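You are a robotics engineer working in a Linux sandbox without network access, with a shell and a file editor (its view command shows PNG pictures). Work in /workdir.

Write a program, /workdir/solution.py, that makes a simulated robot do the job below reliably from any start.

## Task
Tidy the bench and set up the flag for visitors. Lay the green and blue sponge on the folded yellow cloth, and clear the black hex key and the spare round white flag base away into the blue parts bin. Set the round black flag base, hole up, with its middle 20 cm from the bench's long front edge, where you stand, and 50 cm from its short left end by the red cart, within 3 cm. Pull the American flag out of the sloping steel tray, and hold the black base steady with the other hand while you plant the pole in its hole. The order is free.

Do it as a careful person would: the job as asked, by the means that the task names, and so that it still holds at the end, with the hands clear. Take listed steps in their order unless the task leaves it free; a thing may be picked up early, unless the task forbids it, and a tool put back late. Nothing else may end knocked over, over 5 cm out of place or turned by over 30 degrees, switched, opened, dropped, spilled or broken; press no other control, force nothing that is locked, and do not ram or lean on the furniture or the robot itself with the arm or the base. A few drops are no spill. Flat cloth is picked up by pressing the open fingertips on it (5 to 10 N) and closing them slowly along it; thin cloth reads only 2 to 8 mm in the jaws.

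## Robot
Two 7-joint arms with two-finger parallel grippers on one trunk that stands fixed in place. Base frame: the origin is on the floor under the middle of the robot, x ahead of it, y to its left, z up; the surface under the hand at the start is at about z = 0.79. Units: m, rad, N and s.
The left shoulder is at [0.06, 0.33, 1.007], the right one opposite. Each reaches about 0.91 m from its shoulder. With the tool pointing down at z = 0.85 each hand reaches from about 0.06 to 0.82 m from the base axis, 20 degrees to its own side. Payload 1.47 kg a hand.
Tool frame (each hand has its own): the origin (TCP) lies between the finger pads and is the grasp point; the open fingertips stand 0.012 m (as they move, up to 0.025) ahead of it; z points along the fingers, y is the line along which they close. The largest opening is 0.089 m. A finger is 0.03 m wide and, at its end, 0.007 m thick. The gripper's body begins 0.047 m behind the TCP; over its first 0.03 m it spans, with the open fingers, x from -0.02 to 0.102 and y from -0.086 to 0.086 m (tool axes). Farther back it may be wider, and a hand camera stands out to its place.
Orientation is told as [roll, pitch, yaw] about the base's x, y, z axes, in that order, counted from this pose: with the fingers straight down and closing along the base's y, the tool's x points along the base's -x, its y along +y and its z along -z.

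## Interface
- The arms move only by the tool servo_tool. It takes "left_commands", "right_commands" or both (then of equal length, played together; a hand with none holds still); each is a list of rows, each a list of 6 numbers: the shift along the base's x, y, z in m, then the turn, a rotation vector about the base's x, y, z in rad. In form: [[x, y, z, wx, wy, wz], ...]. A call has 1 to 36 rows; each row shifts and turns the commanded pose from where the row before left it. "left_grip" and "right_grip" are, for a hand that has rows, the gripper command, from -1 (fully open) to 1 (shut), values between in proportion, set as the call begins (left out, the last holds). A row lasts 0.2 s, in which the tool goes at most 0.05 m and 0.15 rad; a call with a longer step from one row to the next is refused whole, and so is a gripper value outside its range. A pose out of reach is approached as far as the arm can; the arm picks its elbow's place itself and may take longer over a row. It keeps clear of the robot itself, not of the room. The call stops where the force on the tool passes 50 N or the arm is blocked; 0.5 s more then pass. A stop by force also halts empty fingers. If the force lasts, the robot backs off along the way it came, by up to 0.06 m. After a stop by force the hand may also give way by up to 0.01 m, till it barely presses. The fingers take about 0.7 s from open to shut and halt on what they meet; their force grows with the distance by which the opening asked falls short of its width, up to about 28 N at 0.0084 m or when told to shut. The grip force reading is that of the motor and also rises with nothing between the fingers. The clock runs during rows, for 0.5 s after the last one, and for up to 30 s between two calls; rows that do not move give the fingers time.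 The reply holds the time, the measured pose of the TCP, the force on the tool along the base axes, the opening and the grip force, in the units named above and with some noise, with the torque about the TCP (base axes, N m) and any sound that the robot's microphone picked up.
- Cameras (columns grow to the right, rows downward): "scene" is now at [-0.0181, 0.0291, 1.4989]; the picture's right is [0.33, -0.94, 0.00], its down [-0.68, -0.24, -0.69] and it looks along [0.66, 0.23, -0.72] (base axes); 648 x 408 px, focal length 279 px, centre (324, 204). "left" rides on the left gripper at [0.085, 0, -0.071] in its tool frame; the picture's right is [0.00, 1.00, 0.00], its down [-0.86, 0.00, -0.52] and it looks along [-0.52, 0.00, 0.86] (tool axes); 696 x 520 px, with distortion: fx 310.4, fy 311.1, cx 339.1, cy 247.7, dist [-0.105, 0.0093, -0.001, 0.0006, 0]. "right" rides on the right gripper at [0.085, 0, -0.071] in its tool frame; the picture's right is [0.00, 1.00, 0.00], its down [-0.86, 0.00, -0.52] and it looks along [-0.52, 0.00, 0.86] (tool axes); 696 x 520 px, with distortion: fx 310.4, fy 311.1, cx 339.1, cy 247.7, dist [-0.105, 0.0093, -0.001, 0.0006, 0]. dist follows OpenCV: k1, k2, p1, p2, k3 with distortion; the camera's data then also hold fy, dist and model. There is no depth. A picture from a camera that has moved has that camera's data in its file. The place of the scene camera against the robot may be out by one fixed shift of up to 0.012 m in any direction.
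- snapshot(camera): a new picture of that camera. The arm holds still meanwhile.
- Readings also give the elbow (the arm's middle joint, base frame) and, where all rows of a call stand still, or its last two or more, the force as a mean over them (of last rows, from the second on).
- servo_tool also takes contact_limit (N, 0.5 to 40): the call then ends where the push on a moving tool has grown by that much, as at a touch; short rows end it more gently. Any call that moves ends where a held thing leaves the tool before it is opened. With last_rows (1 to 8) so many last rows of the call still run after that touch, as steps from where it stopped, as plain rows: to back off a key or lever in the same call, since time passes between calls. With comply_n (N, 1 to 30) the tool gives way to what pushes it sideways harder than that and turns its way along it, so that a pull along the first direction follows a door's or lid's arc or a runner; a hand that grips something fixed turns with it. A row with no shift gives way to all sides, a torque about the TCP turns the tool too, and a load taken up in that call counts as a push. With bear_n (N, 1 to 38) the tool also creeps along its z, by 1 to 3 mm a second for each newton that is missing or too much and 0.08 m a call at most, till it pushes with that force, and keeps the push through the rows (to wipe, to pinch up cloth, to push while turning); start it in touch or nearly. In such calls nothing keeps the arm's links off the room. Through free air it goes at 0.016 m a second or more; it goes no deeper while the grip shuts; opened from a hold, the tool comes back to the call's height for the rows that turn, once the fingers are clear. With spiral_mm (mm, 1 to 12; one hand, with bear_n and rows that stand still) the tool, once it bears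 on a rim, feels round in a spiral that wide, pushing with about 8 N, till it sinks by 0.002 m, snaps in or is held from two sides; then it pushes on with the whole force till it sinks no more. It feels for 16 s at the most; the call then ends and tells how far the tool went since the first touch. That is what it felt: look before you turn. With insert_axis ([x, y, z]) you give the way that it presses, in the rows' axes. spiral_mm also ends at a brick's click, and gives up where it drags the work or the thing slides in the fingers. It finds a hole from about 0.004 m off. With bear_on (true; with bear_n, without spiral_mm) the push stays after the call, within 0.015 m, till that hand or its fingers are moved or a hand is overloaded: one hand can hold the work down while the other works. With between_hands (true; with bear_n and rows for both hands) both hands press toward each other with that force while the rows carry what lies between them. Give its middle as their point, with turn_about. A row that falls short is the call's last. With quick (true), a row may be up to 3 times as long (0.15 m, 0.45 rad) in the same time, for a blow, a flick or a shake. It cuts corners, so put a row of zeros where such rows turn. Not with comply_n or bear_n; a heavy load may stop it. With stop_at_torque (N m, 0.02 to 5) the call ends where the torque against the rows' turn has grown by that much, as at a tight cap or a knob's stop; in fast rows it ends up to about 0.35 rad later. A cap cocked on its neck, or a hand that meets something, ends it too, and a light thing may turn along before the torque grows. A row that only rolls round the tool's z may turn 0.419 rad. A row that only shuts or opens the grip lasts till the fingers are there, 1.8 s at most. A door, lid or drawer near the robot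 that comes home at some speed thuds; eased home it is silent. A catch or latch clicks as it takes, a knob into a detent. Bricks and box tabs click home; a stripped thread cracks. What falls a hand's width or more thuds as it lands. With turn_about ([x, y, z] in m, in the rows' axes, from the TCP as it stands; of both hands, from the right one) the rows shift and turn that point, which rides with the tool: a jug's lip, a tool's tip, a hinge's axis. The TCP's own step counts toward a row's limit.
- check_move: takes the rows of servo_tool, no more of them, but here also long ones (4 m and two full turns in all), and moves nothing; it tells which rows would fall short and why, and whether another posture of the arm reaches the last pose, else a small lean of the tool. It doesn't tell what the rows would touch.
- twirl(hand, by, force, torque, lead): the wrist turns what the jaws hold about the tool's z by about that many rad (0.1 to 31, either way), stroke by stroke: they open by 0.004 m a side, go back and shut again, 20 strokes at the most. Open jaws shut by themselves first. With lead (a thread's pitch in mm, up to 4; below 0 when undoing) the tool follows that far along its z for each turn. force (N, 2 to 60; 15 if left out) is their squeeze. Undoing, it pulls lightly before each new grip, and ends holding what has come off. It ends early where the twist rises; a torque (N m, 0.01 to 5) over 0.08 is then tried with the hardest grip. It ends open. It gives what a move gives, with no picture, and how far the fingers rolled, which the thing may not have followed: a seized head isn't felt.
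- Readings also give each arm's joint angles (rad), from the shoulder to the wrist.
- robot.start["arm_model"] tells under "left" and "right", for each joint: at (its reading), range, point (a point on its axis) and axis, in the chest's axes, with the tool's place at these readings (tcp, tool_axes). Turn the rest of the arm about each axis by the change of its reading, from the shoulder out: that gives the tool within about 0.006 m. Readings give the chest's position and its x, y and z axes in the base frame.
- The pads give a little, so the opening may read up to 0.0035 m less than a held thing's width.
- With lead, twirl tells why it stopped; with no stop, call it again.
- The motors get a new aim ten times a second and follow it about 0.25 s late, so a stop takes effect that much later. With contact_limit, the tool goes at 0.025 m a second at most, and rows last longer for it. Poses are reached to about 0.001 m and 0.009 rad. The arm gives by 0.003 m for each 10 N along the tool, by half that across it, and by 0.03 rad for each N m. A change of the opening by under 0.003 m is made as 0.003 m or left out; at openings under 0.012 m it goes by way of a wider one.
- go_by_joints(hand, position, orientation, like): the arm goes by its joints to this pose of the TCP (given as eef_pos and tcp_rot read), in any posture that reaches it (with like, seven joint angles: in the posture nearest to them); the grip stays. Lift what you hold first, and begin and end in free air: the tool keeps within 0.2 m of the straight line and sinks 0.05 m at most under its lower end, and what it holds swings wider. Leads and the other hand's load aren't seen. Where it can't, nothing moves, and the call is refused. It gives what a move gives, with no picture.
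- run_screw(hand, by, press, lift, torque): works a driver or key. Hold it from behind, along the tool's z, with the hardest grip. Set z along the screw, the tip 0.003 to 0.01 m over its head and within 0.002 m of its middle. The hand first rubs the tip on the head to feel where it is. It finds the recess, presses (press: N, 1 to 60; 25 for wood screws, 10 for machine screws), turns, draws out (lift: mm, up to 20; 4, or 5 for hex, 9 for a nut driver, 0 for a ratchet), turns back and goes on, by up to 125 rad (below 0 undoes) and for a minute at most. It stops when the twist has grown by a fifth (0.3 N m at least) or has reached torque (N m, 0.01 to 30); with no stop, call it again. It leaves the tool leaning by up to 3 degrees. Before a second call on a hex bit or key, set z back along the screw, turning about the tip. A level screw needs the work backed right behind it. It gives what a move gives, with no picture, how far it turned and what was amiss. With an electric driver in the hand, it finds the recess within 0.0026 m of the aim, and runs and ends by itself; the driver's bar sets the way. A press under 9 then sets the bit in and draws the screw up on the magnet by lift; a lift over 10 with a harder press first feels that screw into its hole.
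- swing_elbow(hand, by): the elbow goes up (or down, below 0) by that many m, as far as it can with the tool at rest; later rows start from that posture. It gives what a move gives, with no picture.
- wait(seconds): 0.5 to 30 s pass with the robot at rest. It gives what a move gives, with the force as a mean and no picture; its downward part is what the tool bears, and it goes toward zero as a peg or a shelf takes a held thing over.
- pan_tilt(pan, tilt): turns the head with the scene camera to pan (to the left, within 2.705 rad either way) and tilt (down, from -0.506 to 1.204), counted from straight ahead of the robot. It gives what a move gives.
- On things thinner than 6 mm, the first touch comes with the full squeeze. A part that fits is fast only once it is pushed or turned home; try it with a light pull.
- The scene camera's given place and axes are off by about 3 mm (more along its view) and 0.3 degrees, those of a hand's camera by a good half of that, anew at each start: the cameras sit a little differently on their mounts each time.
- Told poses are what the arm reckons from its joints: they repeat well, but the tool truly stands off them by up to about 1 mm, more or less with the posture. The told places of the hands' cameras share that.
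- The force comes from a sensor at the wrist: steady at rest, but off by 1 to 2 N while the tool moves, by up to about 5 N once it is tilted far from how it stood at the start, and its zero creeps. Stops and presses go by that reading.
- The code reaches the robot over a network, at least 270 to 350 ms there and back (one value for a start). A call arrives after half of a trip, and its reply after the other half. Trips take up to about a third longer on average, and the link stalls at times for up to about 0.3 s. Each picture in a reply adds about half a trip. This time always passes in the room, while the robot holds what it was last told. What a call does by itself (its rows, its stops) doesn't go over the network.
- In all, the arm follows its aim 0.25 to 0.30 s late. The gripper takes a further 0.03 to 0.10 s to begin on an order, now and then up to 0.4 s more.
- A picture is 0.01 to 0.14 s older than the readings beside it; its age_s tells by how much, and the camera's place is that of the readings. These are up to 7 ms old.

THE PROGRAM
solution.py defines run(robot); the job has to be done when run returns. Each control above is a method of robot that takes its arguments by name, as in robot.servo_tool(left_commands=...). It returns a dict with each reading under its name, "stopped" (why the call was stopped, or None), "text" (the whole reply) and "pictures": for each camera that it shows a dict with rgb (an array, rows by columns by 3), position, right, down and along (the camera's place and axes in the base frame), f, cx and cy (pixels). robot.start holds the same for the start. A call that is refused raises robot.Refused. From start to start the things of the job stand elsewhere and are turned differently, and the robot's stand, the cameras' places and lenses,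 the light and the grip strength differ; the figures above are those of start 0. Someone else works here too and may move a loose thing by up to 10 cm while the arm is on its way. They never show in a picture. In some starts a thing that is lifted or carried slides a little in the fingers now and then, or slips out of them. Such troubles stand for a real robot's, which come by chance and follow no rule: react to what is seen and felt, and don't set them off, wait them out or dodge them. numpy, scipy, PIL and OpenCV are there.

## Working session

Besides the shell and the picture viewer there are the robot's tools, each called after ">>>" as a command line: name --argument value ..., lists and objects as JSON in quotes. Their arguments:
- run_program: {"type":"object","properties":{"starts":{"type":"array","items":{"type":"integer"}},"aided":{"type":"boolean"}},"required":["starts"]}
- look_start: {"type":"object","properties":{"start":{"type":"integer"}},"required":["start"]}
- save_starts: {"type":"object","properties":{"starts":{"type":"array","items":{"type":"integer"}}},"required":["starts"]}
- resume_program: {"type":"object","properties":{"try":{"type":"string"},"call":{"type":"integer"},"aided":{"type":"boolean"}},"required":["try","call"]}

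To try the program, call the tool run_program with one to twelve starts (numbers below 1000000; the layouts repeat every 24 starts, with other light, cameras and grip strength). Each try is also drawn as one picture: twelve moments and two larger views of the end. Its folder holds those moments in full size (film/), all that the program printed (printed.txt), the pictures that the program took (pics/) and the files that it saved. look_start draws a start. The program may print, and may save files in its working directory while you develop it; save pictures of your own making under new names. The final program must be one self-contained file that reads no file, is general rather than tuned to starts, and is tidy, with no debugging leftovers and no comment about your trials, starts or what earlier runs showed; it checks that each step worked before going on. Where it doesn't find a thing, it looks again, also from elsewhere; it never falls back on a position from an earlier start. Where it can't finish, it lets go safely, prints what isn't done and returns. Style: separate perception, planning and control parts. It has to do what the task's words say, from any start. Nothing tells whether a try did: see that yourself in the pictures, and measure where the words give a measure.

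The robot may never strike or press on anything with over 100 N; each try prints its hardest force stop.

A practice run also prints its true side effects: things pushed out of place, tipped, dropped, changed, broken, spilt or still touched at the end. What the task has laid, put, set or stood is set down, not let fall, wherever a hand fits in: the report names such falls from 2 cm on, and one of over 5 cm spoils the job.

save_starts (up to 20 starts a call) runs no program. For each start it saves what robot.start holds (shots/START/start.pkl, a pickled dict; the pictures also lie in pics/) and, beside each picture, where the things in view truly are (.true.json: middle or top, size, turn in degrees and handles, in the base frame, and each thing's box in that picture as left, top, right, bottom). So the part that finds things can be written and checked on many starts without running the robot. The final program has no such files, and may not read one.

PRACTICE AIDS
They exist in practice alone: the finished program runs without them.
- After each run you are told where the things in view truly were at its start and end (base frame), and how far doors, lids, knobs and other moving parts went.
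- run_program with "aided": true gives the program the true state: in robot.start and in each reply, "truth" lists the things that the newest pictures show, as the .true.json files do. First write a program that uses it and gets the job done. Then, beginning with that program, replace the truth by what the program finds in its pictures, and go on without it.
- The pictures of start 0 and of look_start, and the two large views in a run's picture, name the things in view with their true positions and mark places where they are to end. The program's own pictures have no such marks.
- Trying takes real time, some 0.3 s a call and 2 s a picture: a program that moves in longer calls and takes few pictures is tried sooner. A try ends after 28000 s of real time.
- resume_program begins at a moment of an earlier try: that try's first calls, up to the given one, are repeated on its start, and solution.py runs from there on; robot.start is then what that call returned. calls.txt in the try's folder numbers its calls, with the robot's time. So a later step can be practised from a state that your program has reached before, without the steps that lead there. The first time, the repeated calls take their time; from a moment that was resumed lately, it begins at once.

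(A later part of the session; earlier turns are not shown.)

```bash
cd /workdir; cat src/p2_perception.py
```

```text
# ======================================================================================
# Perception
# ======================================================================================

class View:
    """One picture with its camera, and which of its pixels nothing is known to hide."""
    COARSE = 4

    def __init__(self, picture, spheres=(), solids=()):
        self.rgb = np.asarray(picture["rgb"], np.float32)
        self.position = np.asarray(picture["position"], float)
        u, _, vt = np.linalg.svd(np.array([picture[k] for k in ("right", "down", "along")], float))
        self.axes = u @ vt
        self.focal = np.array([picture["f"], picture.get("fy", picture["f"])], float)
        self.centre = np.array([picture["cx"], picture["cy"]], float) - 0.5
        self.dist = np.array(picture.get("dist", np.zeros(5)), float)
        rows, cols = (np.arange(n // self.COARSE) * self.COARSE + 1.5 for n in self.rgb.shape[:2])
        self.coarse_rays = self.rays(np.stack(np.meshgrid(cols, rows), -1))
        self.clear = np.ones(self.coarse_rays.shape[:2], bool)
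        self.hide(spheres, solids)
        self.tone, self.glare = None, None

    def distort(self, xy):
        k1, k2, p1, p2, k3 = self.dist
        x, y = xy[..., 0], xy[..., 1]
        r2 = x * x + y * y
        gain = 1 + r2 * (k1 + r2 * (k2 + r2 * k3))
        return np.stack([x * gain + 2 * p1 * x * y + p2 * (r2 + 2 * x * x),
                         y * gain + p1 * (r2 + 2 * y * y) + 2 * p2 * x * y], -1)

    def rays(self, pixels):
        seen = (np.asarray(pixels, float) - self.centre) / self.focal
        xy = seen.copy()
        for _ in range(15):
            xy += seen - self.distort(xy)
        return unit(np.concatenate([xy, np.ones_like(xy[..., :1])], -1) @ self.axes)

    def project(self, points):
        local = (np.asarray(points, float) - self.position) @ self.axes.T
        xy = np.clip(local[..., :2] / np.maximum(local[..., 2:], 1e-3), -3, 3)
        pixels = self.distort(xy) * self.focal + self.centre
        return np.where(local[..., 2:] > 1e-3, pixels, -1e3)

    def cast(self, points, z):
        """Where the lines of sight through these points meet the level z."""
        sight = np.asarray(points, float) - self.position
        return self.position + sight * (z - self.position[2]) / np.minimum(sight[..., 2:], -1e-4)

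    def hide(self, spheres=(), solids=()):
        for sphere in spheres:
            to = sphere[:3] - self.position
            if to @ to > sphere[3] ** 2:
                self.clear &= self.coarse_rays @ to < np.sqrt(to @ to - sphere[3] ** 2)
        for planes in solids:
            rate = self.coarse_rays @ planes[:, :3].T + 1e-9
            hit = -(planes[:, :3] @ self.position + planes[:, 3]) / rate
            enter = np.where(rate < 0, hit, 0).max(-1)
            self.clear &= enter > np.where(rate > 0, hit, np.inf).min(-1)

    def behind(self, solids):
        """A copy in which these solids, too, hide what lies behind them."""
        other = copy.copy(self)
        other.clear = self.clear.copy()
        other.hide(solids=solids)
        return other

    def balance(self, on_bench):
        """Sets tone: log brightness, redness and blueness of each pixel against the bench;
        and glare: the brightness from which on a pixel is washed out."""
        tone = np.log(self.rgb + 8)
        tone = np.stack([tone.mean(-1), tone[..., 0] - tone[..., 1], tone[..., 2] - tone[..., 1]], -1)
        small = cv2.resize(tone, self.clear.shape[::-1], interpolation=cv2.INTER_AREA)
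        grey = (self.clear & (np.abs(small[..., 1] - 0.02) < 0.16) & (np.abs(small[..., 2] + 0.08) < 0.2)
                & (small[..., 0] < np.log(185)))
        top = grey & on_bench(self.cast(self.position + self.coarse_rays, BENCH_Z))
        chosen = top if top.sum() > 150 else grey
        neutral = np.median(small[chosen], axis=0) if chosen.any() else np.float32((4.6, 0, -0.08))
        self.tone, self.glare = tone - neutral, np.log(230) - neutral[0]
        return self

    def sample(self, points):
        """Tone at a sheet (rows, columns, 3) of points, and which of them are in sight."""
        pixels = self.project(points).astype(np.float32)
        tone = cv2.remap(self.tone, pixels, None, cv2.INTER_LINEAR, borderMode=cv2.BORDER_REPLICATE)
        clear = cv2.remap(self.clear.astype(np.uint8), (pixels - 1.5) / self.COARSE, None, cv2.INTER_NEAREST)
        return tone, clear > 0

    def sees(self, points):
        return float(self.sample(np.reshape(points, (1, -1, 3)))[1].mean())


class Sheet:
    """A picture laid onto a plane, whose two axes run along the rows and the columns."""

    def __init__(self, view, corner, axes, size, step):
        self.view, self.corner, self.axes, self.step = view, corner, np.array(axes, float), step
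        rows, cols = (np.arange(0, length, step) for length in size)
        self.points = corner + rows[:, None, None] * self.axes[0] + cols[None, :, None] * self.axes[1]
        tone, self.clear = view.sample(self.points)
        self.light, self.red, self.blue = (np.ascontiguousarray(tone[..., i]) for i in range(3))

    @classmethod
    def level(cls, view, area, z, step):
        """The level z over an area, without the parts that are seen too flatly."""
        sheet = cls(view, np.r_[area[0][:2], z], np.eye(3)[:2], area[1][:2] - area[0][:2], step)
        sheet.clear &= unit(view.position - sheet.points)[..., 2] > 0.3
        return sheet

    @classmethod
    def facing(cls, view, middle, along, size, step):
        """A plane through a point that holds the direction `along` and faces the camera."""
        axes = np.array([unit(along), unit(np.cross(along, middle - view.position))])
        return cls(view, middle - np.array(size) / 2 @ axes, axes, size, step)

    def cells(self, points):
        """Row and column in which points appear."""
        normal = np.cross(*self.axes)
        depth = (self.corner - self.view.position) @ normal
        sight = np.asarray(points, float) - self.view.position
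        hits = self.view.position + sight / np.maximum(sight @ normal / depth, 0.05)[..., None]
        return (hits - self.corner) @ self.axes.T / self.step

    def read(self, layer, points):
        """Interpolated values of a layer of a level sheet, at any array of x and y."""
        cells = ((points - self.corner[:2]) / self.step).astype(np.float32)
        flat = cells.reshape(-1, 2)[:, ::-1]
        padded = np.pad(flat, ((0, -len(flat) % 1024), (0, 0))).reshape(-1, 1024, 2)
        values = cv2.remap(layer.astype(np.float32), padded, None, cv2.INTER_LINEAR, borderValue=np.nan)
        return values.ravel()[:len(flat)].reshape(cells.shape[:-1])

    def outline(self, parts):
        """Mask of what the convex parts cover."""
        mask = np.zeros(self.clear.shape, np.uint8)
        for part in parts:
            cells = np.clip(self.cells(part)[:, ::-1], -3000, 3000)
            cv2.fillConvexPoly(mask, cv2.convexHull(np.round(cells * 16).astype(np.int32)), 1, shift=4)
        return mask > 0

    def blobs(self, mask, least_area):
        """Middles of the patches of a mask, the largest first."""
        mask = cv2.morphologyEx(mask.astype(np.uint8), cv2.MORPH_OPEN, np.ones((3, 3), np.uint8))
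        _, _, stats, middles = cv2.connectedComponentsWithStats(mask)
        order = 1 + np.argsort(-stats[1:, cv2.CC_STAT_AREA])
        return [self.corner + middles[i][::-1] * self.step @ self.axes for i in order
                if stats[i, cv2.CC_STAT_AREA] * self.step ** 2 >= least_area]

    def over(self, bench, margin=0.0):
        """Which cells have the bench's top behind them."""
        return on_top(bench, self.view.cast(self.points, BENCH_Z), margin)


def around(point, reach):
    return np.asarray(point[:2]) - reach, np.asarray(point[:2]) + reach


def widen(area, by):
    return area[0] - by, area[1] + by


def within(area, points):
    return np.all((points[..., :2] >= area[0]) & (points[..., :2] <= area[1]), -1)


def ramp(values, low, high):
    return np.clip((values - low) / (high - low), 0, 1)


def climb(score, start, steps, halvings, moves=25):
    """Pattern search for the highest score."""
    best, steps = np.array(start, float), np.array(steps, float)
    top = score(best)
    for _ in range(halvings + 1):
        for _ in range(moves):
            tries = best + np.vstack([np.diag(steps), -np.diag(steps)])
            scores = [score(t) for t in tries]
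            if max(scores) <= top:
                break
            best, top = tries[int(np.argmax(scores))], max(scores)
        steps /= 2
    return best, top


def on_top(bench, points, margin=0.0):
    local = bench.to_local(points)
    return ((local[..., 0] > margin) & (local[..., 0] < BENCH_DEPTH - margin)
            & (local[..., 1] < -margin) & (local[..., 1] > margin - BENCH_LENGTH))


def work_area(bench):
    corners = bench.to_base(box((-0.07, 0.74), (0.07, -1.0), (0,)))
    return corners.min(0)[:2], corners.max(0)[:2]


def find_bench(views):
    """The bench's front left corner and its turn, from where its grey top gives way to floor."""
    sheets = [Sheet.level(view, np.array([(0.0, -0.7), (1.0, 1.15)]), BENCH_Z, 0.002) for view in views]
    rims = []
    for sheet in sheets:
        red, blue = (cv2.blur(layer, (3, 3)) for layer in (sheet.red, sheet.blue))
        top = (np.abs(red) < 0.09) & (np.abs(blue) < 0.12) & (np.abs(sheet.light) < 0.6) & sheet.clear
        rims.append((sheet, top, ((blue > 0.2) | (red > 0.3)) & sheet.clear))

    def edge_points(outward):
        shift = tuple(int(n) for n in -np.array(outward))
        found = []
        for sheet, top, beyond in rims:
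            inside = np.all([np.roll(top, [-k * n for n in shift], (0, 1)) for k in (4, 8, 14, 22)], 0)
            outside = np.all([np.roll(beyond, [k * n for n in shift], (0, 1)) for k in (1, 3, 5)], 0)
            found.append(sheet.points[inside & outside & ~beyond][:, :2])
        return np.vstack(found)

    def strongest_line(points, angles):
        bins = np.arange(-1.5, 1.5, 0.002)
        votes = [np.convolve(np.histogram(points @ heading(a)[:2], bins)[0], np.ones(5), "same") for a in angles]
        i, j = np.unravel_index(np.argmax(votes), np.shape(votes))
        offsets = points @ heading(angles[i])[:2]
        near = np.abs(offsets - bins[j]) < 0.008
        return angles[i], offsets[near]

    yaw, front = strongest_line(edge_points((-1, 0)), np.radians(np.arange(-20, 20.1, 0.25)))
    _, left = strongest_line(edge_points((0, 1)), [yaw + np.pi / 2])
    if len(front) < 100 or len(left) < 50:
        return None
    corner = (np.median(front) + 0.002) * heading(yaw) + (np.median(left) - 0.002) * heading(yaw + np.pi / 2)
    return Place(corner + UP * BENCH_Z, yaw)


def is_yellow(sheet):
    return (sheet.blue < -0.2) & (sheet.light > 0.15) & (sheet.red < -0.2 * sheet.blue - 0.02) & (sheet.red > -0.3)


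def is_wood(sheet):
    return (sheet.blue < -0.14) & (sheet.red > -0.1 * sheet.blue) & (sheet.red < 0.55) & (sheet.light > -0.35)


def is_slate(sheet):
    return (cv2.blur(sheet.blue - 0.3 * sheet.light, (3, 3)) > 0.1) & (sheet.blue < 0.3) & (sheet.red > -0.15)


def is_green(sheet):
    return (sheet.red < -0.17) & (sheet.blue < 0.08)


def is_blue(sheet):
    return (sheet.blue > 0.25) & (sheet.red < -0.12)


def is_sponge(sheet):
    return is_green(sheet) | (sheet.red < -0.2)


def plain_votes(colour):
    return lambda sheet, bench: colour(sheet) * 2.0 - 1


def cloth_votes(sheet, bench):
    return np.where(is_yellow(sheet), 1.0, is_sponge(sheet) * sheet.over(bench) - 1.0)


def bin_votes(sheet, bench):
    carpet = ~sheet.over(bench, 0.004) & is_blue(sheet) & (sheet.blue < 0.56)
    return np.where(carpet | (sheet.light > 0.55), 0.0, is_blue(sheet) * 2.0 - 1)


def sponge_votes(sheet, bench):
    carpet = ~sheet.over(bench, 0.004) & is_blue(sheet)
    return np.where(carpet, 0.0, is_sponge(sheet) * 2.0 - 1)


@dataclass
class ColouredFinder:
    """Finds a thing by laying its outline on votes: 1 for it, -1 against it, 0 unknown."""
    colour: object
    votes: object
    shapes: dict
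    least_area: float
    yaws: object
    least_quality: float

    def fit(self, view, bench, start, yaws, step):
        """The best place near `start`; its quality is the agreement, given with the share in sight."""
        parts = self.shapes[start.form]
        corners = np.vstack(parts)
        middle = start.point + UP * corners[:, 2].max() / 2
        size = 2 * np.linalg.norm(corners, axis=1).max() + 0.1
        sheet = Sheet.facing(view, middle, np.cross(middle - view.position, view.axes[0]), (size, size), 0.0015)
        votes = self.votes(sheet, bench) * sheet.clear

        def place_at(state):
            return replace(start, point=np.r_[state[:2], start.point[2]], yaw=state[2])

        def mask(state):
            return sheet.outline([place_at(state).to_base(part) for part in parts])

        def score(state):
            return float(votes[mask(state)].sum())

        states = sorted(((*start.point[:2], yaw) for yaw in yaws), key=score, reverse=True)
        fits = [climb(score, state, (step, step, 12 * step), 3, 25 if len(yaws) > 1 else 1) for state in states[:4]]
        state = max(fits, key=lambda fit: fit[1])[0]
        inside = mask(state)
        rim = (cv2.dilate(inside.astype(np.uint8), np.ones((13, 13), np.uint8)) > 0) & ~inside
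        agree, against = (votes[inside] > 0).sum(), (votes[inside] < 0).sum() + (votes[rim] > 0).sum()
        in_sight = (votes[inside] != 0).mean() if inside.any() else 0.0
        return replace(place_at(state), quality=agree / max(agree + against, 1)), in_sight

    def find(self, view, bench, area, z):
        height = np.vstack(next(iter(self.shapes.values())))[:, 2].max()
        sheet = Sheet.level(view, area, z + height / 2, 0.003)
        best = None
        for seed in sheet.blobs(self.colour(sheet) & sheet.clear & sheet.over(bench), self.least_area)[:3]:
            for rank, form in enumerate(self.shapes):
                place, in_sight = self.fit(view, bench, Place(np.r_[seed[:2], z], form=form),
                                           bench.yaw + np.array(self.yaws), 0.008)
                place.quality *= min(1.0, 1.3 * in_sight) - 0.05 * bool(rank)
                if best is None or place.quality > best.quality:
                    best = place
                if place.quality > 0.85:
                    break
        return best

    def rate(self, view, bench, place):
        fitted, in_sight = self.fit(view, bench, place, [place.yaw], 0.003)
        return fitted.quality if in_sight > 0.15 else None


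@dataclass
class DiscFinder:
    """Finds a flag base as a circle along which `strength` is greater inside than outside."""
    strength: object
    contrast: float
    least_quality: float

    def rim_steps(self, sheet, layer, centres, inner, outer):
        circle = ring(1, 0, 32)[:, :2]
        inside, outside = (sheet.read(layer, centres[..., None, :] + r * circle) for r in (inner, outer))
        return (inside - outside) / self.contrast

    def search(self, view, bench, area, z, least_seen):
        step = 0.001 if np.ptp(area, axis=0).max() < 0.4 else 0.0015
        sheet = Sheet.level(view, widen(area, 0.05), z + DISC_THICK / 2, step)
        layer = np.where(sheet.clear, cv2.blur(self.strength(sheet), (3, 3)), np.nan)

        def score(centres):
            steps = np.clip(self.rim_steps(sheet, layer, centres, DISC_RADIUS - 0.004, DISC_RADIUS + 0.007), -1, 1)
            return np.nansum(steps, -1) / np.maximum(np.isfinite(steps).sum(-1), least_seen)

        def sharpness(centre):
            steps = self.rim_steps(sheet, layer, centre, DISC_RADIUS - 0.0018, DISC_RADIUS + 0.0018)
            return np.nansum(np.clip(steps, -1, 2))

        filled = cv2.blur(np.nan_to_num(np.minimum(layer, 2 * self.contrast)), (int(0.05 / step),) * 2)
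        likely = (filled > 0.2 * self.contrast) & within(area, sheet.points) & on_top(bench, sheet.points)
        centres = sheet.points[::2, ::2][likely[::2, ::2]][:, :2]
        if not len(centres):
            return None
        centre, _ = climb(sharpness, centres[np.argmax(score(centres))], (0.002, 0.002), 3, 3)
        return Place(np.r_[centre, z], 0.0, float(score(centre)))

    def find(self, view, bench, area, z):
        return self.search(view, bench, area, z, 24)

    def rate(self, view, bench, place):
        if view.sees(place.to_base(ring(DISC_RADIUS, DISC_THICK))) < 0.3:
            return None
        found = self.search(view, bench, around(place.point, 0.007), place.point[2], 8)
        return found.quality if found else 0.0


def darkness(sheet):
    colourful = (np.abs(sheet.red) > 0.2) | (np.abs(sheet.blue - 0.05) > 0.27)
    return np.where(colourful, -0.1, 2.5 * sheet.blue - sheet.light)


def whiteness(sheet):
    return sheet.light - 1.5 * (np.abs(sheet.blue - 0.07) + np.abs(sheet.red))


class KeyFinder:
    """Finds the hex key as a dark L on even ground. Its place is the middle of the long arm,
    with yaw toward the bend; form is 1 where the short arm turns left, else -1."""
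    least_quality = 0.7

    def __init__(self):
        half = KEY_LONG / 2
        stations = np.array([(a, 0) for a in np.linspace(0.004 - half, half - 0.012, 10)]
                            + [(half, b) for b in (0.012, 0.020, KEY_SHORT - 0.005)]
                            + [(-half - 0.01, 0), (half + 0.012, 0), (half, KEY_SHORT + 0.01), (half, -0.011)])
        across = 0.007 * np.array([(0, 1)] * 10 + [(1, 0)] * 3 + [(0, 1)] * 2 + [(1, 0)] * 2)
        self.probes = np.stack([stations, stations + across, stations - across])

    @staticmethod
    def layer(view, area, z):
        sheet = Sheet.level(view, widen(area, 0.07), z + KEY_THICK / 2, 0.001)
        colour = np.maximum(np.abs(sheet.red) - 0.15, 0) + np.maximum(-sheet.blue - 0.12, 0)
        layer = cv2.blur(1.5 * np.clip(sheet.blue, -0.15, 0.15) - sheet.light - 2 * colour, (3, 3))
        return sheet, layer

    def ridges(self, sheet, layer, centres, yaw, form):
        """How far each station stands out from both its sides; nan where it is hidden."""
        offsets = (self.probes * (1, form)) @ turn(UP * yaw)[:2, :2].T
        middle, left, right = np.moveaxis(sheet.read(layer, centres[..., None, None, :] + offsets), -2, 0)
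        return middle - np.maximum(left, right) - 0.5 * np.abs(left - right)

    def score(self, sheet, layer, centres, yaw, form, full=0.15):
        r = np.clip(np.nan_to_num(self.ridges(sheet, layer, centres, yaw, form)) / full, -0.5, 1)
        return 0.6 * r[..., :10].mean(-1) + 0.4 * r[..., 10:13].mean(-1) - 0.4 * np.maximum(r[..., 13:], 0).mean(-1)

    def find(self, view, bench, area, z):
        sheet, layer = self.layer(view, area, z)
        thin = cv2.morphologyEx(layer, cv2.MORPH_TOPHAT, cv2.getStructuringElement(cv2.MORPH_ELLIPSE, (13, 13)))
        crest = (thin > 0.12) & (thin >= cv2.dilate(thin, np.ones((3, 3), np.uint8)) * 0.97)
        layer = np.where(sheet.clear, layer, np.nan)
        centres = sheet.points[crest & sheet.clear & within(area, sheet.points) & on_top(bench, sheet.points, 0.005)]
        if not len(centres):
            return None
        centres = centres[np.unique(np.round(centres / 0.002), axis=0, return_index=True)[1], :2]
        centres = centres[np.argsort(-sheet.read(thin, centres))[:2500]]
        leads = []
        for yaw, form in itertools.product(np.radians(np.arange(0, 360, 4)), (1, -1)):
            scores = self.score(sheet, layer, centres, yaw, form)
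            leads.append((scores.max(), *centres[np.argmax(scores)], yaw, form))
        found = []
        for _, x, y, yaw, form in sorted(leads, reverse=True)[:5]:
            state, _ = climb(lambda s, f=form: self.score(sheet, layer, s[:2], s[2], f, 0.6),
                             (x, y, yaw), (0.002, 0.002, 0.03), 2)
            quality = float(self.score(sheet, layer, state[:2], state[2], form))
            found.append(Place(np.r_[state[:2], z], state[2], quality, form))
        return max(found, key=lambda place: place.quality)

    def rate(self, view, bench, place):
        sheet, layer = self.layer(view, around(place.point, 0.0), place.point[2])
        centres = place.to_base(box((0,), np.linspace(-0.006, 0.006, 13), (0,)))[:, :2]
        ridges = np.vstack([self.ridges(sheet, np.where(sheet.clear, layer, np.nan), centres, place.yaw + slant,
                                        place.form)[:, :10] for slant in (-0.05, 0, 0.05)])
        seen = np.isfinite(ridges).sum(1)
        if seen.max() < 3:
            return None
        return float((np.nansum(np.clip(ridges / 0.1, -0.5, 1), 1) / np.maximum(seen, 3)).max())


def plane_through(a, b, c):
    normal = unit(np.cross(b - a, c - a))
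    return np.r_[normal, -normal @ a]


def nearest_in(planes, point):
    """The point nearest to the given one that lies in all these planes."""
    planes = np.array(planes)
    return point - np.linalg.pinv(planes[:, :3], 0.05) @ (planes[:, :3] @ point + planes[:, 3])


def pole_in(planes, guess):
    """The pole nearest to the guess that lies in all these planes."""
    tip, upper = (nearest_in(planes, guess.at(distance)) for distance in (0.0, POLE_GRIP))
    return Pole(tip, unit(upper - tip))


def sideways_slope(layer):
    return cv2.Sobel(cv2.GaussianBlur(layer, (0, 0), 0.8, sigmaY=1.5), cv2.CV_32F, 1, 0) / 8


def rod_strength(sheet):
    """How much each cell looks like the middle of a beige rod that runs down the sheet."""
    edges = np.hypot(sideways_slope(sheet.light), 2 * sideways_slope(sheet.blue))
    half = int(round(POLE_RADIUS / sheet.step))
    light, red, blue = (cv2.blur(layer, (half + 2, 7)) for layer in (sheet.light, sheet.red, sheet.blue))
    beige = np.maximum(ramp(-blue, -0.05, 0.12), 0.7 * ramp(light - sheet.view.glare, -0.08, 0.02))
    beige *= ramp(0.25 - np.abs(red - 0.06), 0, 0.1) * ramp(blue, -0.7, -0.5)
    both = np.sqrt(np.roll(edges, half, 1) * np.roll(edges, -half, 1))
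    return (beige * both / (both + 0.04)).astype(np.float32)


def sight_pole(view, guess, span, reach, lean):
    """The plane in which a camera sees the bare pole, or None. It is sought over a span of its
    length, within a reach to each side of the guess and within a lean against it."""
    sheet = Sheet.facing(view, guess.at(np.mean(span)), guess.axis, (span[1] - span[0], 2 * reach), 0.0005)
    strength = np.where(sheet.clear, rod_strength(sheet) - 0.15, 0).astype(np.float32)
    rows = np.arange(len(strength), dtype=np.float32)[:, None]
    from_middle = rows - rows.mean()

    def along(layer, columns, slope):
        cells = np.broadcast_arrays(np.float32(columns + slope * from_middle), rows)
        return cv2.remap(layer, np.dstack(cells), None, cv2.INTER_CUBIC)

    slopes = np.arange(-lean, lean, 2 / len(rows))
    sums = np.array([along(strength, np.arange(strength.shape[1]), slope).sum(0) for slope in slopes])
    best, column = np.unravel_index(np.argmax(sums), sums.shape)
    (column, slope), total = climb(lambda line: along(strength, *line).sum(), (column, slopes[best]),
                                   (0.5, 1 / len(rows)), 3)
    seen = along(sheet.clear.astype(np.float32), column, slope).sum()
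    dev_log("pole line", "rival", round(float(np.delete(sums, np.arange(max(int(column) - 16, 0), min(int(column) + 16, sums.shape[1])), 1).max(initial=0)) * sheet.step, 4), round(total * sheet.step, 4), round(total / max(seen, 1), 2), "seen", round(seen * sheet.step, 3), "off", round(column * sheet.step - reach, 4), "slope", round(slope, 3))  #DEV
    if total * sheet.step < 0.008 or total < 0.2 * seen:
        return None
    ends = [sheet.corner + np.array([rows.mean() + s, column + slope * s]) * sheet.step @ sheet.axes for s in (-50, 50)]
    return plane_through(view.position, *ends)


def with_tip(view, pole):
    """The pole with its end where the camera, from the side of the flag, sees it end."""
    sheet = Sheet.facing(view, pole.tip, pole.axis, (0.11, 0.02), 0.0005)
    strength = rod_strength(sheet)[:, 18:23].max(1)
    row = np.argmin(np.cumsum(strength - 0.6 * np.median(strength[-40:])))
    sight = unit(view.position - pole.tip) @ pole.axis
    near_rim = POLE_RADIUS * sight / np.sqrt(1 - sight ** 2)
    return Pole(pole.at((row + 1) * sheet.step - 0.055 + near_rim), pole.axis)


def sight_base(view, place):
    """The upright plane through the camera about which a flag base looks the same on both sides."""
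    sheet = Sheet.facing(view, place.point + UP * 0.015, UP, (0.17, 0.11), 0.0004)
    near = cv2.dilate(sheet.outline(parts_of("black", place)[:1]).astype(np.uint8), np.ones((27, 27), np.uint8))
    slopes = sideways_slope(sheet.light) * near * sheet.clear
    shifts = np.arange(-30, 31)
    likeness = np.array([np.sqrt(np.maximum(-slopes * np.roll(slopes[:, ::-1], s, 1), 0)).sum() for s in shifts])
    best = 1 + np.argmax(likeness[1:-1])
    before, peak, after = likeness[best - 1:best + 2]
    shift = shifts[best] + np.clip(0.5 * (after - before) / (2 * peak - before - after + 1e-9), -1, 1)
    middle = sheet.corner + (slopes.shape[1] - 1 + shift) / 2 * sheet.step * sheet.axes[1]
    dev_log("base line", round((slopes.shape[1] - 1 + shift) / 2 * sheet.step - 0.055, 4), "peak", round(peak / np.median(likeness), 2))  #DEV
    return plane_through(view.position, middle, middle + UP)


SPONGE_FORMS = (SPONGE, (SPONGE[0], SPONGE[2], SPONGE[1]), (SPONGE[1], SPONGE[2], SPONGE[0]))
FINDERS = {
    "bin": ColouredFinder(is_blue, bin_votes, {None: BIN_WALLS + [block((0.14, 0.09, 0.005))]},
                          0.004, np.arange(24) * np.pi / 12, 0.72),
    "cloth": ColouredFinder(is_yellow, cloth_votes, {None: PARTS["cloth"]}, 0.003, np.arange(6) * np.pi / 12, 0.65),
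    "block": ColouredFinder(is_wood, plain_votes(is_wood), {None: PARTS["block"][:1]}, 0.002, (-0.2, 0, 0.2), 0.45),
    "scale": ColouredFinder(is_slate, plain_votes(is_slate), {None: PARTS["scale"]}, 0.012, (-0.15, 0, 0.15), 0.68),
    "sponge": ColouredFinder(is_sponge, sponge_votes, {form: [block(form)] for form in SPONGE_FORMS},
                             0.0012, np.arange(12) * np.pi / 12, 0.68),
    "white": DiscFinder(whiteness, 0.4, 0.72),
    "black": DiscFinder(darkness, 0.14, 0.72),
    "key": KeyFinder()}


class Scene:
    """What is known of the bench and of the things on it."""

    def __init__(self, bench):
        self.bench = bench
        self.places = {}
        self.flag_solids = [bench.to_base(OVER_TRAY)]
        self.tray = [half_spaces(bench.to_base(part)) for part in TRAY]
        self.surrounds = [half_spaces(bench.to_base(part)) for part in SURROUNDS]
        self.trunk = [half_spaces(part) for part in TRUNK]

    def goal(self):
        return self.bench.to_base((*GOAL_ON_BENCH, 0))

    def upright_in_tray(self):
        """A pole that stands square on the tray's upper end: where to begin looking for the flag."""
        return Pole(self.bench.to_base(TRAY_TOP_CORNER), turn(UP * self.bench.yaw) @ TRAY_NORMAL)

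    def lies_on(self, support, point, margin=0.0):
        if support not in self.places:
            return False
        size = {"cloth": CLOTH, "bin": BIN}[support]
        return bool(np.all(np.abs(self.places[support].to_local(point)[:2]) < np.array(size[:2]) / 2 - margin))

    def is_home(self, name):
        """Whether a thing lies where the job wants it."""
        point = self.places[name].point
        if HOMES[name] is None:
            return np.linalg.norm((point - self.goal())[:2]) < 0.02
        return self.lies_on(HOMES[name], point, 0.035 if name == "sponge" else 0.005)

    def things(self, without=(), margin=0.0):
        return [half_spaces(part) for name, place in self.places.items() if name not in without
                for part in parts_of(name, place, margin)]

    def solids(self, without=()):
        flag = [] if "flag" in without else [half_spaces(part) for part in self.flag_solids]
        return self.tray + self.surrounds + self.trunk + self.things(without) + flag

    def masked(self, name, view):
        """The view without the other things, which could hide this one or be taken for it."""
        return view.behind(self.surrounds + self.things((name, "cloth", "key"), 0.005))

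    def find_in(self, name, view, area):
        finder, view = FINDERS[name], self.masked(name, view)
        place = finder.find(view, self.bench, area, BENCH_Z)
        if place and name in HOMES:
            raised = view.cast(place.point, BENCH_Z + CLOTH[2])
            if self.lies_on("cloth", raised):
                return finder.find(view, self.bench, around(raised, 0.06), raised[2])
        return place

    def find(self, name, views, area=None):
        """The best sighting of a thing in these views, or None."""
        found = [self.find_in(name, view, work_area(self.bench) if area is None else area) for view in views]
        return max((place for place in found if place and place.quality >= FINDERS[name].least_quality),
                   key=lambda place: place.quality, default=None)

    def is_gone(self, name, view):
        """Whether the view shows that a thing is no longer where it was."""
        rating = FINDERS[name].rate(self.masked(name, view), self.bench, self.places[name])
        dev_log("rate", name, rating)  #DEV
        return rating is not None and rating < 0.6
```

```bash
cd /workdir; cat src/p3_planning.py
```

```text
# ======================================================================================
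# Planning
# ======================================================================================

class Arm:
    """Kinematics of one arm, for many postures at once."""

    def __init__(self, start, side):
        model = start["arm_model"][side]
        chest, axes = np.array(start["chest position"]), np.array(start["chest axes"])
        self.side = side
        self.rest = np.array(model["at"])
        self.low, self.high = np.array(model["range"]).T
        self.points = np.array(model["point"]) @ axes + chest
        self.axes = unit(np.array(model["axis"]) @ axes)
        self.cross = np.cross(np.eye(3), self.axes[:, None, :])
        self.tcp = np.array(model["tcp"]) @ axes + chest
        self.tool = Rotation.from_matrix((np.array(model["tool_axes"]) @ axes).T).as_matrix()
        self.shoulder, upper, elbow, wrist = self.points[1:5]
        forearm = self.axes[4] * np.sign(self.axes[4] @ (elbow - wrist))
        flange = self.tcp + self.tool[:, 2] * ((wrist - self.tcp) @ self.tool[:, 2])
        hull = [(1, (self.shoulder + upper) / 2, 0.115), (2, upper, 0.08), (2, elbow, 0.115)]
        hull += [(3, wrist + forearm * d, r) for d, r in
                 ((0.30, 0.10), (0.24, 0.07), (0.18, 0.06), (0.12, 0.065), (0.06, 0.08))]
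        hull += [(4, wrist, 0.088), (5, (wrist + flange) / 2 + self.tool[:, 2] * 0.02, 0.062),
                 (5, flange, 0.055), (5, flange + self.tool[:, 2] * 0.04, 0.047)]
        self.hull_links, self.hull_points, self.hull_radii = (np.array(part) for part in zip(*hull))

    def links(self, q):
        rotation, shift = np.tile(np.eye(3), (len(q), 1, 1)), np.zeros((len(q), 3))
        rotations, shifts = [], []
        for i, k in enumerate(self.cross):
            angle = (q[:, i] - self.rest[i])[:, None, None]
            joint = np.eye(3) + np.sin(angle) * k + (1 - np.cos(angle)) * (k @ k)
            shift = shift + np.einsum("nij,nj->ni", rotation, self.points[i] - joint @ self.points[i])
            rotation = rotation @ joint
            rotations.append(rotation)
            shifts.append(shift)
        return np.stack(rotations, 1), np.stack(shifts, 1)

    def pose(self, q):
        rotations, shifts = self.links(np.atleast_2d(q))
        return rotations[:, 6] @ self.tcp + shifts[:, 6], rotations[:, 6] @ self.tool

    def jacobian(self, q):
        rotations, shifts = self.links(q)
        point = rotations[:, 6] @ self.tcp + shifts[:, 6]
        axes = np.einsum("nkij,kj->nki", rotations, self.axes)
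        pivots = np.einsum("nkij,kj->nki", rotations, self.points) + shifts
        columns = np.concatenate([np.cross(axes, point[:, None] - pivots), axes], 2)
        return point, rotations[:, 6] @ self.tool, columns.transpose(0, 2, 1)

    def spheres(self, q):
        rotations, shifts = self.links(np.atleast_2d(q))
        centres = np.einsum("nkij,kj->nki", rotations[:, self.hull_links], self.hull_points)
        centres += shifts[:, self.hull_links]
        return np.concatenate([centres, np.broadcast_to(self.hull_radii[:, None], (*centres.shape[:2], 1))], 2)

    def solve(self, points, axes, seeds, steps=12, free_roll=False):
        """Postures near the seeds that reach the poses, and which of them do."""
        q = np.array(seeds, float)
        for _ in range(steps):
            point, rotation, jacobian = self.jacobian(q)
            error = np.c_[points - point, turn_between(rotation, axes)]
            damped = jacobian @ jacobian.transpose(0, 2, 1) + 2e-4 * np.eye(6)
            change = np.einsum("nji,nj->ni", jacobian, np.linalg.solve(damped, error[..., None])[..., 0])
            q += change * np.minimum(1, 0.35 / (np.abs(change).max(1, keepdims=True) + 1e-9))
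            q[:, :6] = np.clip(q[:, :6], self.low[:6], self.high[:6])
        if free_roll:
            q[:, 6] = wrap(q[:, 6])
        inside = np.minimum(q - self.low, self.high - q).min(1) > 0.06
        return q, inside & (np.linalg.norm(error, axis=1) < 0.001)

    def seeds(self, points, axes, swivel):
        """Elbow-up postures that point toward the poses, the elbow swung aside by swivel."""
        to = points - self.shoulder
        q = np.tile([0.0, 0.2, -swivel, 1.5, 0.0, 1.1, 0.0], (len(points), 1))
        q[:, 0] = np.arctan2(to[:, 1], to[:, 0]) * self.axes[0, 2] + 0.7 * swivel
        _, rotation, jacobian = self.jacobian(q)
        tilt = np.array([align(a, b) for a, b in zip(rotation[:, :, 2], axes[:, :, 2])])
        roll = np.einsum("ni,ni->n", turn_between(tilt @ rotation, axes),
                         np.einsum("nij,nj->ni", tilt, jacobian[:, 3:, 6]))
        q[:, 6] = roll
        return q

    def strain(self, q):
        """Cost of postures near a joint's end, near a singularity or with the elbow swung far."""
        room = np.minimum(q - self.low, self.high - q)
        agility = np.linalg.svd(self.jacobian(q)[2], compute_uv=False)[:, -1]
        return (4 * np.maximum(0.35 - room, 0).sum(1) + 30 * np.maximum(0.07 - agility, 0)
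                + 0.15 * np.abs(q[:, 2]) + 0.04 * np.abs(q[:, 4]) + 0.02 * np.abs(q[:, 6]))


class Room:
    """Obstacles: convex solids, as their half spaces, and spheres."""

    def __init__(self, solids, spheres):
        most = max(len(planes) for planes in solids)
        self.planes = np.array([np.resize(planes, (most, 4)) for planes in solids], np.float32)
        self.spheres = np.reshape(spheres, (-1, 4)).astype(np.float32)

    def gaps(self, spheres):
        """For each set of spheres, the least gap to any obstacle."""
        gaps = []
        for chunk in np.array_split(spheres.astype(np.float32), 1 + len(spheres) // 100):
            centres = chunk[..., :3].reshape(-1, 3)
            heights = centres @ self.planes[..., :3].reshape(-1, 3).T + self.planes[..., 3].ravel()
            nearest = heights.reshape(len(centres), len(self.planes), -1).max(2).min(1)
            if len(self.spheres):
                squares = ((centres ** 2).sum(1)[:, None] + (self.spheres[:, :3] ** 2).sum(1)
                           - 2 * centres @ self.spheres[:, :3].T)
                nearest = np.minimum(nearest, (np.sqrt(np.abs(squares)) - self.spheres[:, 3]).min(1))
            gaps.append((nearest.reshape(chunk.shape[:2]) - chunk[..., 3]).min(1))
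        return np.concatenate(gaps)

    def blocks(self, eyes, target):
        """Which lines of sight to the target an obstacle cuts."""
        along = np.linspace(0.1, 0.9, 25)[None, :, None]
        line = eyes[:, None] + along * (target - eyes[:, None])
        return self.gaps(np.concatenate([line, np.full((*line.shape[:2], 1), 0.004)], 2)) < 0


@dataclass
class Hand:
    """How a hand is set: its opening, and the spheres of what it holds in the tool's frame."""
    opening: float
    load: np.ndarray = field(default_factory=lambda: np.zeros((0, 4)))

    def spheres(self, points, axes):
        """The palm's spheres, the fingers' and the load's, at many poses."""
        def placed(local):
            centres = np.einsum("nij,kj->nki", axes, local[:, :3]) + points[:, None]
            return np.concatenate([centres, np.broadcast_to(local[:, 3:], (*centres.shape[:2], 1))], 2)
        return placed(palm_spheres(self.opening)), placed(np.vstack([finger_spheres(self.opening), self.load]))

    def gaps(self, room, points, axes, working=False):
        """Least gap at each pose. At work, the fingers and the load may be down on the bench."""
        palm, ends = self.spheres(points, axes)
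        everything = np.concatenate([palm, ends], 1)
        low = palm if working else everything
        return np.minimum(room.gaps(everything), (low[..., 2] - low[..., 3]).min(1) - BENCH_Z)


def whole_arm(arm, hand, joints, point, axes):
    """The spheres of an arm with its hand and load."""
    palm, ends = hand.spheres(point[None], axes[None])
    return np.vstack([arm.spheres(joints)[0], palm[0], ends[0]])


@dataclass
class Stance:
    """A working pose of a hand, the way back from it, and the posture at the end of that way."""
    point: np.ndarray
    axes: np.ndarray
    back: np.ndarray
    cost: float = 0.0
    target: object = None
    working_joints: np.ndarray = None
    joints: np.ndarray = None

    def is_like(self, other):
        return np.abs(self.axes - other.axes).max() < 0.12 and np.abs(self.point - other.point).max() < 0.012


def crowding(gaps, wanted):
    return 3 * (np.maximum(wanted - gaps, 0) / wanted) ** 2


def settle(arm, hand, room, options, thorough=False, keep=90):
    """The options that the arm can take without touching anything, the best first."""
    if not options:
        return []
    points, axes, backs, costs = (np.array([getattr(o, k) for o in options]) for k in ("point", "axes", "back", "cost"))
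    gaps = np.min([hand.gaps(room, points + t * backs, axes, True) for t in (0, 0.15, 0.3, 0.5, 0.75)], 0)
    gaps = np.minimum(gaps, hand.gaps(room, points + backs, axes) - 0.005)
    wrists = points - 0.247 * axes[:, :, 2]
    stretch = np.linalg.norm(wrists - arm.shoulder, axis=1)
    costs = costs + crowding(gaps, 0.02)
    usable = np.flatnonzero((gaps > 0.001) & (stretch < 0.722))
    usable = usable[np.argsort((costs + 25 * np.maximum(stretch - 0.68, 0))[usable])]
    stances = []
    for first in range(0, min(len(usable), 4 * keep), keep):
        batch = usable[first:first + keep]
        swivels = (0.0, 0.7, -0.7, 1.4)
        index = np.tile(batch, len(swivels))
        seeds = np.vstack([arm.seeds(points[batch], axes[batch], swivel) for swivel in swivels])
        working, good = arm.solve(points[index], axes[index], seeds, 25, free_roll=True)
        index, working = index[good], working[good]
        if not len(index):
            continue
        middle, good = arm.solve(points[index] + backs[index] / 2, axes[index], working, 8)
        above, also = arm.solve(points[index] + backs[index], axes[index], middle, 8)
        link_gaps = np.min([room.gaps(arm.spheres(q)[:, 1:]) for q in (working, middle, above)], 0)
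        total = costs[index] + np.maximum(arm.strain(working), arm.strain(above)) + crowding(link_gaps, 0.03)
        for k in np.flatnonzero(good & also & (link_gaps > 0)):
            stances.append(replace(options[index[k]], cost=total[k], working_joints=working[k], joints=above[k]))
        if stances and not thorough and min(s.cost for s in stances) < costs[batch].max() + 0.5:
            break
    return sorted(stances, key=lambda stance: stance.cost)


def distinct(stances):
    """The first of each group of stances that are much alike."""
    kept = []
    for stance in stances:
        if not any(stance.is_like(other) for other in kept):
            kept.append(stance)
    return kept


def parking_joints(arm):
    """A posture in which the hand waits high up, out to its own side."""
    outward = np.sign(arm.shoulder[1])
    points = np.array([arm.shoulder + (0.27, 0.24 * outward, 0.15)])
    axes = tool_axes(np.pi + 0.7 * outward)[None]
    return arm.solve(points, axes, arm.seeds(points, axes, 0.0), 30, free_roll=True)[0][0]


def posture_gaps(arm, hand, room, q):
    links = arm.spheres(q)[:, 1:]
    link_gaps = np.minimum(room.gaps(links), (links[..., 2] - links[..., 3]).min(1) - BENCH_Z)
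    return np.minimum(link_gaps + 0.01, hand.gaps(room, *arm.pose(q)))


def find_path(arm, hand, room, start, goal):
    """Postures from start to goal between which the joints may run straight; None if there are none."""
    ends = posture_gaps(arm, hand, room, np.array([start, goal]))

    def free(a, b, gap_a, gap_b, margin):
        count = 3 + int(np.abs(b - a).max() / 0.025)
        q = np.linspace(a, b, count)
        points = arm.pose(q)[0]
        run = np.r_[0, np.cumsum(np.linalg.norm(np.diff(points, axis=0), axis=1))]
        wanted = np.minimum(margin, np.minimum(gap_a - 0.003 + 0.1 * run, gap_b - 0.003 + 0.1 * run[::-1]))
        return bool(np.all(posture_gaps(arm, hand, room, q) >= wanted))

    def waypoints(scatter):
        blends = np.linspace(start, goal, 5)
        if scatter:
            blends = np.repeat(blends, 3, 0) + np.random.default_rng(0).normal(0, scatter, (15, 7))
        points, axes = arm.pose(blends)
        inward = unit((arm.shoulder - points) * (1, 1, 0))
        shifts = list(itertools.product((0.0, 0.07, 0.16, 0.3), (0.0, 0.1, 0.22)))
        targets = np.vstack([points + UP * rise + inward * pull for rise, pull in shifts])
        q, good = arm.solve(targets, np.tile(axes, (len(shifts), 1, 1)), np.tile(blends, (len(shifts), 1)), 20)
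        return q[good]

    def search(nodes, margin):
        gaps = np.r_[ends, posture_gaps(arm, hand, room, nodes)] if len(nodes) else ends
        nodes = np.vstack([start, goal, nodes])
        usable = [i for i in range(1, len(nodes)) if i == 1 or gaps[i] > margin]
        weights = np.array([1, 1, 0.5, 0.8, 0.3, 0.4, 0.2])
        spans = np.linalg.norm((nodes[:, None] - nodes[None]) * weights, axis=2) + 0.3
        queue = [(spans[0, i] + spans[i, 1] * (i != 1), spans[0, i], i, (0,)) for i in usable]
        heapq.heapify(queue)
        reached = {0}
        for _ in range(600):
            while queue and queue[0][2] in reached:
                heapq.heappop(queue)
            if not queue:
                break
            _, length, i, trail = heapq.heappop(queue)
            if not free(nodes[trail[-1]], nodes[i], gaps[trail[-1]], gaps[i], margin):
                continue
            if i == 1:
                return [nodes[k] for k in trail + (1,)]
            reached.add(i)
            for k in usable:
                if k not in reached:
                    cost = length + spans[i, k]
                    heapq.heappush(queue, (cost + spans[k, 1] * (k != 1), cost, k, trail + (i,)))
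        return None

    if free(start, goal, *ends, 0.035):
        return [start, goal]
    for scatter, margin in ((0, 0.035), (0, 0.02), (0.35, 0.015)):
        path = search(waypoints(scatter), margin)
        if path:
            return path
    return None


def split_path(arm, path):
    """The same path in hops along which the tool keeps near a straight line."""
    hops = []
    for a, b in zip(path, path[1:]):
        points = arm.pose(np.linspace(a, b, 15))[0]
        stray = np.linalg.norm(points - np.linspace(points[0], points[-1], 15), axis=1).max()
        if stray > 0.12 or points[:, 2].min() < points[[0, -1], 2].min() - 0.03:
            hops += split_path(arm, [a, (a + b) / 2, b])
        else:
            hops.append(b)
    return hops


def pinch(spot, floor, yaw, pitch, roll, width, opening):
    """The pose that shuts the fingertips on `spot`, their lowest corner at the height `floor`."""
    axes = tool_axes(yaw, pitch, roll)
    corners = np.vstack([box((-0.015, 0.015), (-w / 2 - 0.006, w / 2 + 0.006), (fingertip(w),))
                         for w in (width, opening)])
    anchor = axes @ (0.007 * np.clip(pitch / 0.3, -1, 1), 0, fingertip(width) - 0.005)
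    return np.r_[spot[:2] - anchor[:2], floor - (corners @ axes.T)[:, 2].min()], axes


def ways_back(axes, rise):
    """Straight up, or at some cost slanting away as the hand leans."""
    lean = -axes[:, 2] * (1, 1, 0)
    return [(UP * rise, 0.0)] + ([((UP + 1.3 * lean) * rise, 0.1)] if np.linalg.norm(lean) > 0.15 else [])


def pinch_options(spots, floor, yaws, pitches, rolls, width, opening, stiffness=1.0):
    """Stances for each spot (with its cost) and each way of holding the hand."""
    options = []
    for (spot, cost), yaw, pitch, roll in itertools.product(spots, yaws, np.radians(pitches), np.radians(rolls)):
        point, axes = pinch(spot, floor, yaw, pitch, roll, width, opening)
        cost += stiffness * (1.2 * abs(pitch) + 0.5 * max(-pitch, 0) + 3 * abs(roll))
        options += [Stance(point, axes, back, cost + extra) for back, extra in ways_back(axes, 0.11)]
    return options


@dataclass
class Jaws:
    """The openings with which a thing is met, squeezed and let go, and the most that it reads when held."""
    meet: float
    squeeze: float
    release: float
    widest: float


def jaws_for(name, place):
    if name == "sponge":
        width = place.form[1]
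        return Jaws(width + 0.024, 2 * width / 3, width + 0.016, width + 0.005)
    return Jaws(0.026, 0.0, 0.018, 0.009) if name == "key" else Jaws(0.05, 0.0, 0.04, 0.03)


def grasp_options(name, place):
    """The stances in which a thing can be taken."""
    z, opening = place.point[2], jaws_for(name, place).meet
    both_ways = (place.yaw, place.yaw + np.pi)
    if name == "sponge":
        length, width, height = place.form
        spots = [(place.to_base((s * length, 0, 0)), 2.5 * abs(s)) for s in (0, -0.17, 0.17)]
        return pinch_options(spots, z + max(0.005, height - 0.03), both_ways,
                             (0, 15, 30, 42, -15, -30, -42), (0, -9, 9, -18, 18), width - 0.01, opening)
    if name == "key":
        spots = [(place.to_base((s, 0, 0)), 20 * abs(s - 0.008)) for s in (0.008, -0.006, 0.02, -0.02)]
        return pinch_options(spots, z + 0.001, both_ways, (0, 10, 20, 30, 40, -10, -20, -30),
                             (0, -4, 4), KEY_THICK, opening, 1.5)
    return pinch_options([(place.point, 0.0)], z + 0.012, np.arange(24) * np.pi / 12,
                         (0, 12, 24, 36, -12, -24), (0,), 0.024, opening)


def load_spheres(name, place):
    """Spheres that fill a thing where it lies."""
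    if name == "sponge":
        size = np.array(place.form)
        radius = size.min() / 2
        axes = [np.linspace(-s / 2 + radius, s / 2 - radius, int(round(s / radius)) - 1) for s in size]
        local = box(*axes) + UP * size[2] / 2
    elif name == "key":
        radius = 0.004
        local = np.array([(a, 0, 0.003) for a in np.linspace(-1, 1, 8) * (KEY_LONG / 2 - 0.002)]
                         + [(KEY_LONG / 2, place.form * b, 0.003) for b in (0.016, KEY_SHORT - 0.003)])
    else:
        radius = 0.005
        local = ring(DISC_RADIUS - radius, 0.004, 12)
    return np.c_[place.to_base(local), np.full(len(local), radius)]


@dataclass
class Hold:
    """A thing in a hand: where it lay, and the pose in which it was taken."""
    name: str
    place: Place
    point: np.ndarray
    axes: np.ndarray

    def spheres(self):
        spheres = load_spheres(self.name, self.place)
        return np.c_[(spheres[:, :3] - self.point) @ self.axes, spheres[:, 3]]

    def setting_options(self, targets):
        """Stances that put the thing, as level as it lay, at each place (with its cost)."""
        options = []
        for target, cost in targets:
            spin = turn(UP * (target.yaw - self.place.yaw))
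            point = target.point + spin @ (self.point - self.place.point)
            options.append(Stance(point, spin @ self.axes, UP * 0.12, cost, target))
        return options


def spots_near(point, reach, cost):
    """The point itself, and at a cost others round it; each with every turn."""
    spots = [(point, 0.0)] + [(point + step, cost) for step in ring(reach, 0, 4)]
    return [(Place(spot, yaw), extra) for spot, extra in spots for yaw in np.arange(18) * np.pi / 9]


def spots_in_bin(name, bin_place):
    if name == "key":
        return [(Place(bin_place.to_base((0.004 + s, 0, z)), bin_place.yaw + flip), 40 * abs(s) + 60 * (z - 0.005))
                for s in (0, -0.006, 0.006) for z in (0.005, 0.011, 0.017) for flip in (0, np.pi)]
    return [(Place(bin_place.to_base((0.004 + s, 0, 0.012)), bin_place.yaw + yaw), 10 * abs(s))
            for s in (0, -0.015, 0.015) for yaw in np.arange(24) * np.pi / 12]


def clear_spots(bench, room, middle):
    """The roomiest spots on the bench near the given middle, each with every turn."""
    points = bench.to_base(box(np.arange(0.08, 0.36, 0.03), np.arange(-0.75, -0.2, 0.03), (0,)))
    gaps = room.gaps(np.c_[points + UP * 0.004, np.zeros(len(points))][:, None])
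    costs = 20 * np.maximum(0.11 - gaps, 0) + 3 * np.abs(points[:, 1]) + np.linalg.norm(points - middle, axis=1)
    return [(Place(points[i], yaw), costs[i]) for i in np.argsort(costs)[:6] for yaw in np.arange(12) * np.pi / 6]


def follow_thing(name, stance, before, after):
    """A stance carried along with the thing that it is meant for; None if that has moved far."""
    period = {"cloth": np.pi / 2, "white": 1e-6, "black": 1e-6}.get(name, np.pi)
    angle = wrap(after.yaw - before.yaw, period)
    if after.distance(before) > 0.014 or abs(angle) > 0.25:
        return None
    spin = turn(UP * angle * (name != "cloth"))
    return replace(stance, point=after.point + spin @ (stance.point - before.point), axes=spin @ stance.axes)


POLE_OPENING, BASE_OPENING = 0.034, 0.046
HOVER = 0.06


def pole_options(pole):
    """Stances that take the bare pole at a slant, the camera below the hand."""
    options = []
    for bearing, slant, (distance, cost) in itertools.product(np.radians(np.arange(-75, 46, 15)), (48, 56),
                                                              ((POLE_GRIP, 0.0), (POLE_GRIP + 0.012, 0.3))):
        axes = align(UP, pole.axis) @ tool_axes(bearing, np.radians(slant))
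        options.append(Stance(pole.at(distance) - 0.011 * axes[:, 2], axes, -0.07 * unit(axes[:, 2] * (1, 1, 0.5)),
                              cost + 0.6 * abs(bearing + 0.15) + 0.02 * (slant - 48)))
    return options


def steadying_options(place):
    """Stances that hold a base's boss from the side with the fingertips, leaving the hole free."""
    options = []
    for bearing in np.radians(np.arange(20, 171, 10)):
        point = place.point + UP * 0.047 - 0.003 * heading(bearing)
        options += [Stance(point, tool_axes(bearing, np.radians(47)), UP * 0.08 - reach * heading(bearing), cost, bearing)
                    for reach, cost in ((0.055, 0.0), (0.03, 0.5))]
    return options


def planting_options(held, axes, place, opposite):
    """Stances with the held pole upright on the floor of the base's hole, well apart from the other hand."""
    upright = align(axes @ held.axis, UP) @ axes
    upright = turn(-UP * np.arctan2(upright[1, 2], upright[0, 2])) @ upright
    options = []
    for apart in np.radians(np.arange(100, 151, 10)):
        turned = turn(UP * (opposite - apart)) @ upright
        point = place.point + UP * (BOSS_HEIGHT - HOLE_DEPTH) - turned @ held.tip
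        back = UP * (HOLE_DEPTH + HOVER) - 0.085 * heading(opposite - apart)
        options.append(Stance(point, turned, back, 1.5 * abs(apart - np.radians(120))))
    return options


class HoleGuess:
    """Where the hole may be, about a first estimate, given the spots at which the pole didn't go in."""

    def __init__(self, spread=0.001, play=0.0006):
        steps = np.arange(-20, 21) * 0.0002
        self.spots = box(steps, steps, (0,))[:, :2]
        self.odds = np.exp(-np.linalg.norm(self.spots, axis=1) / spread)
        self.play = play

    def rule_out(self, spot):
        self.odds *= 1 - 0.85 * np.exp(-(np.linalg.norm(self.spots - spot, axis=1) / self.play) ** 4)

    def best(self):
        side = int(np.sqrt(len(self.odds)))
        return self.spots[np.argmax(cv2.GaussianBlur(self.odds.reshape(side, side), (0, 0), 2))]


CAMERA_AT = np.array([0.085, 0.0, -0.071])


def viewing_options(target, distance, bearings, pitches, room):
    """Stances from which the hand's camera sees a point just past the fingertips; the first pitch is best."""
    sight = unit((-0.36, 0, 0.93))
    options = []
    for yaw, pitch, reach in itertools.product(bearings, np.radians(pitches), (1, 0.75)):
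        axes = tool_axes(yaw, pitch)
        point = target - axes @ (CAMERA_AT + sight * distance * reach)
        options.append(Stance(point, axes, np.zeros(3), 0.8 * abs(pitch - np.radians(pitches[0])) + 1 - reach))
    eyes = np.array([o.point + o.axes @ CAMERA_AT for o in options])
    return [o for o, hidden in zip(options, room.blocks(eyes, target + UP * 0.04)) if not hidden]
```

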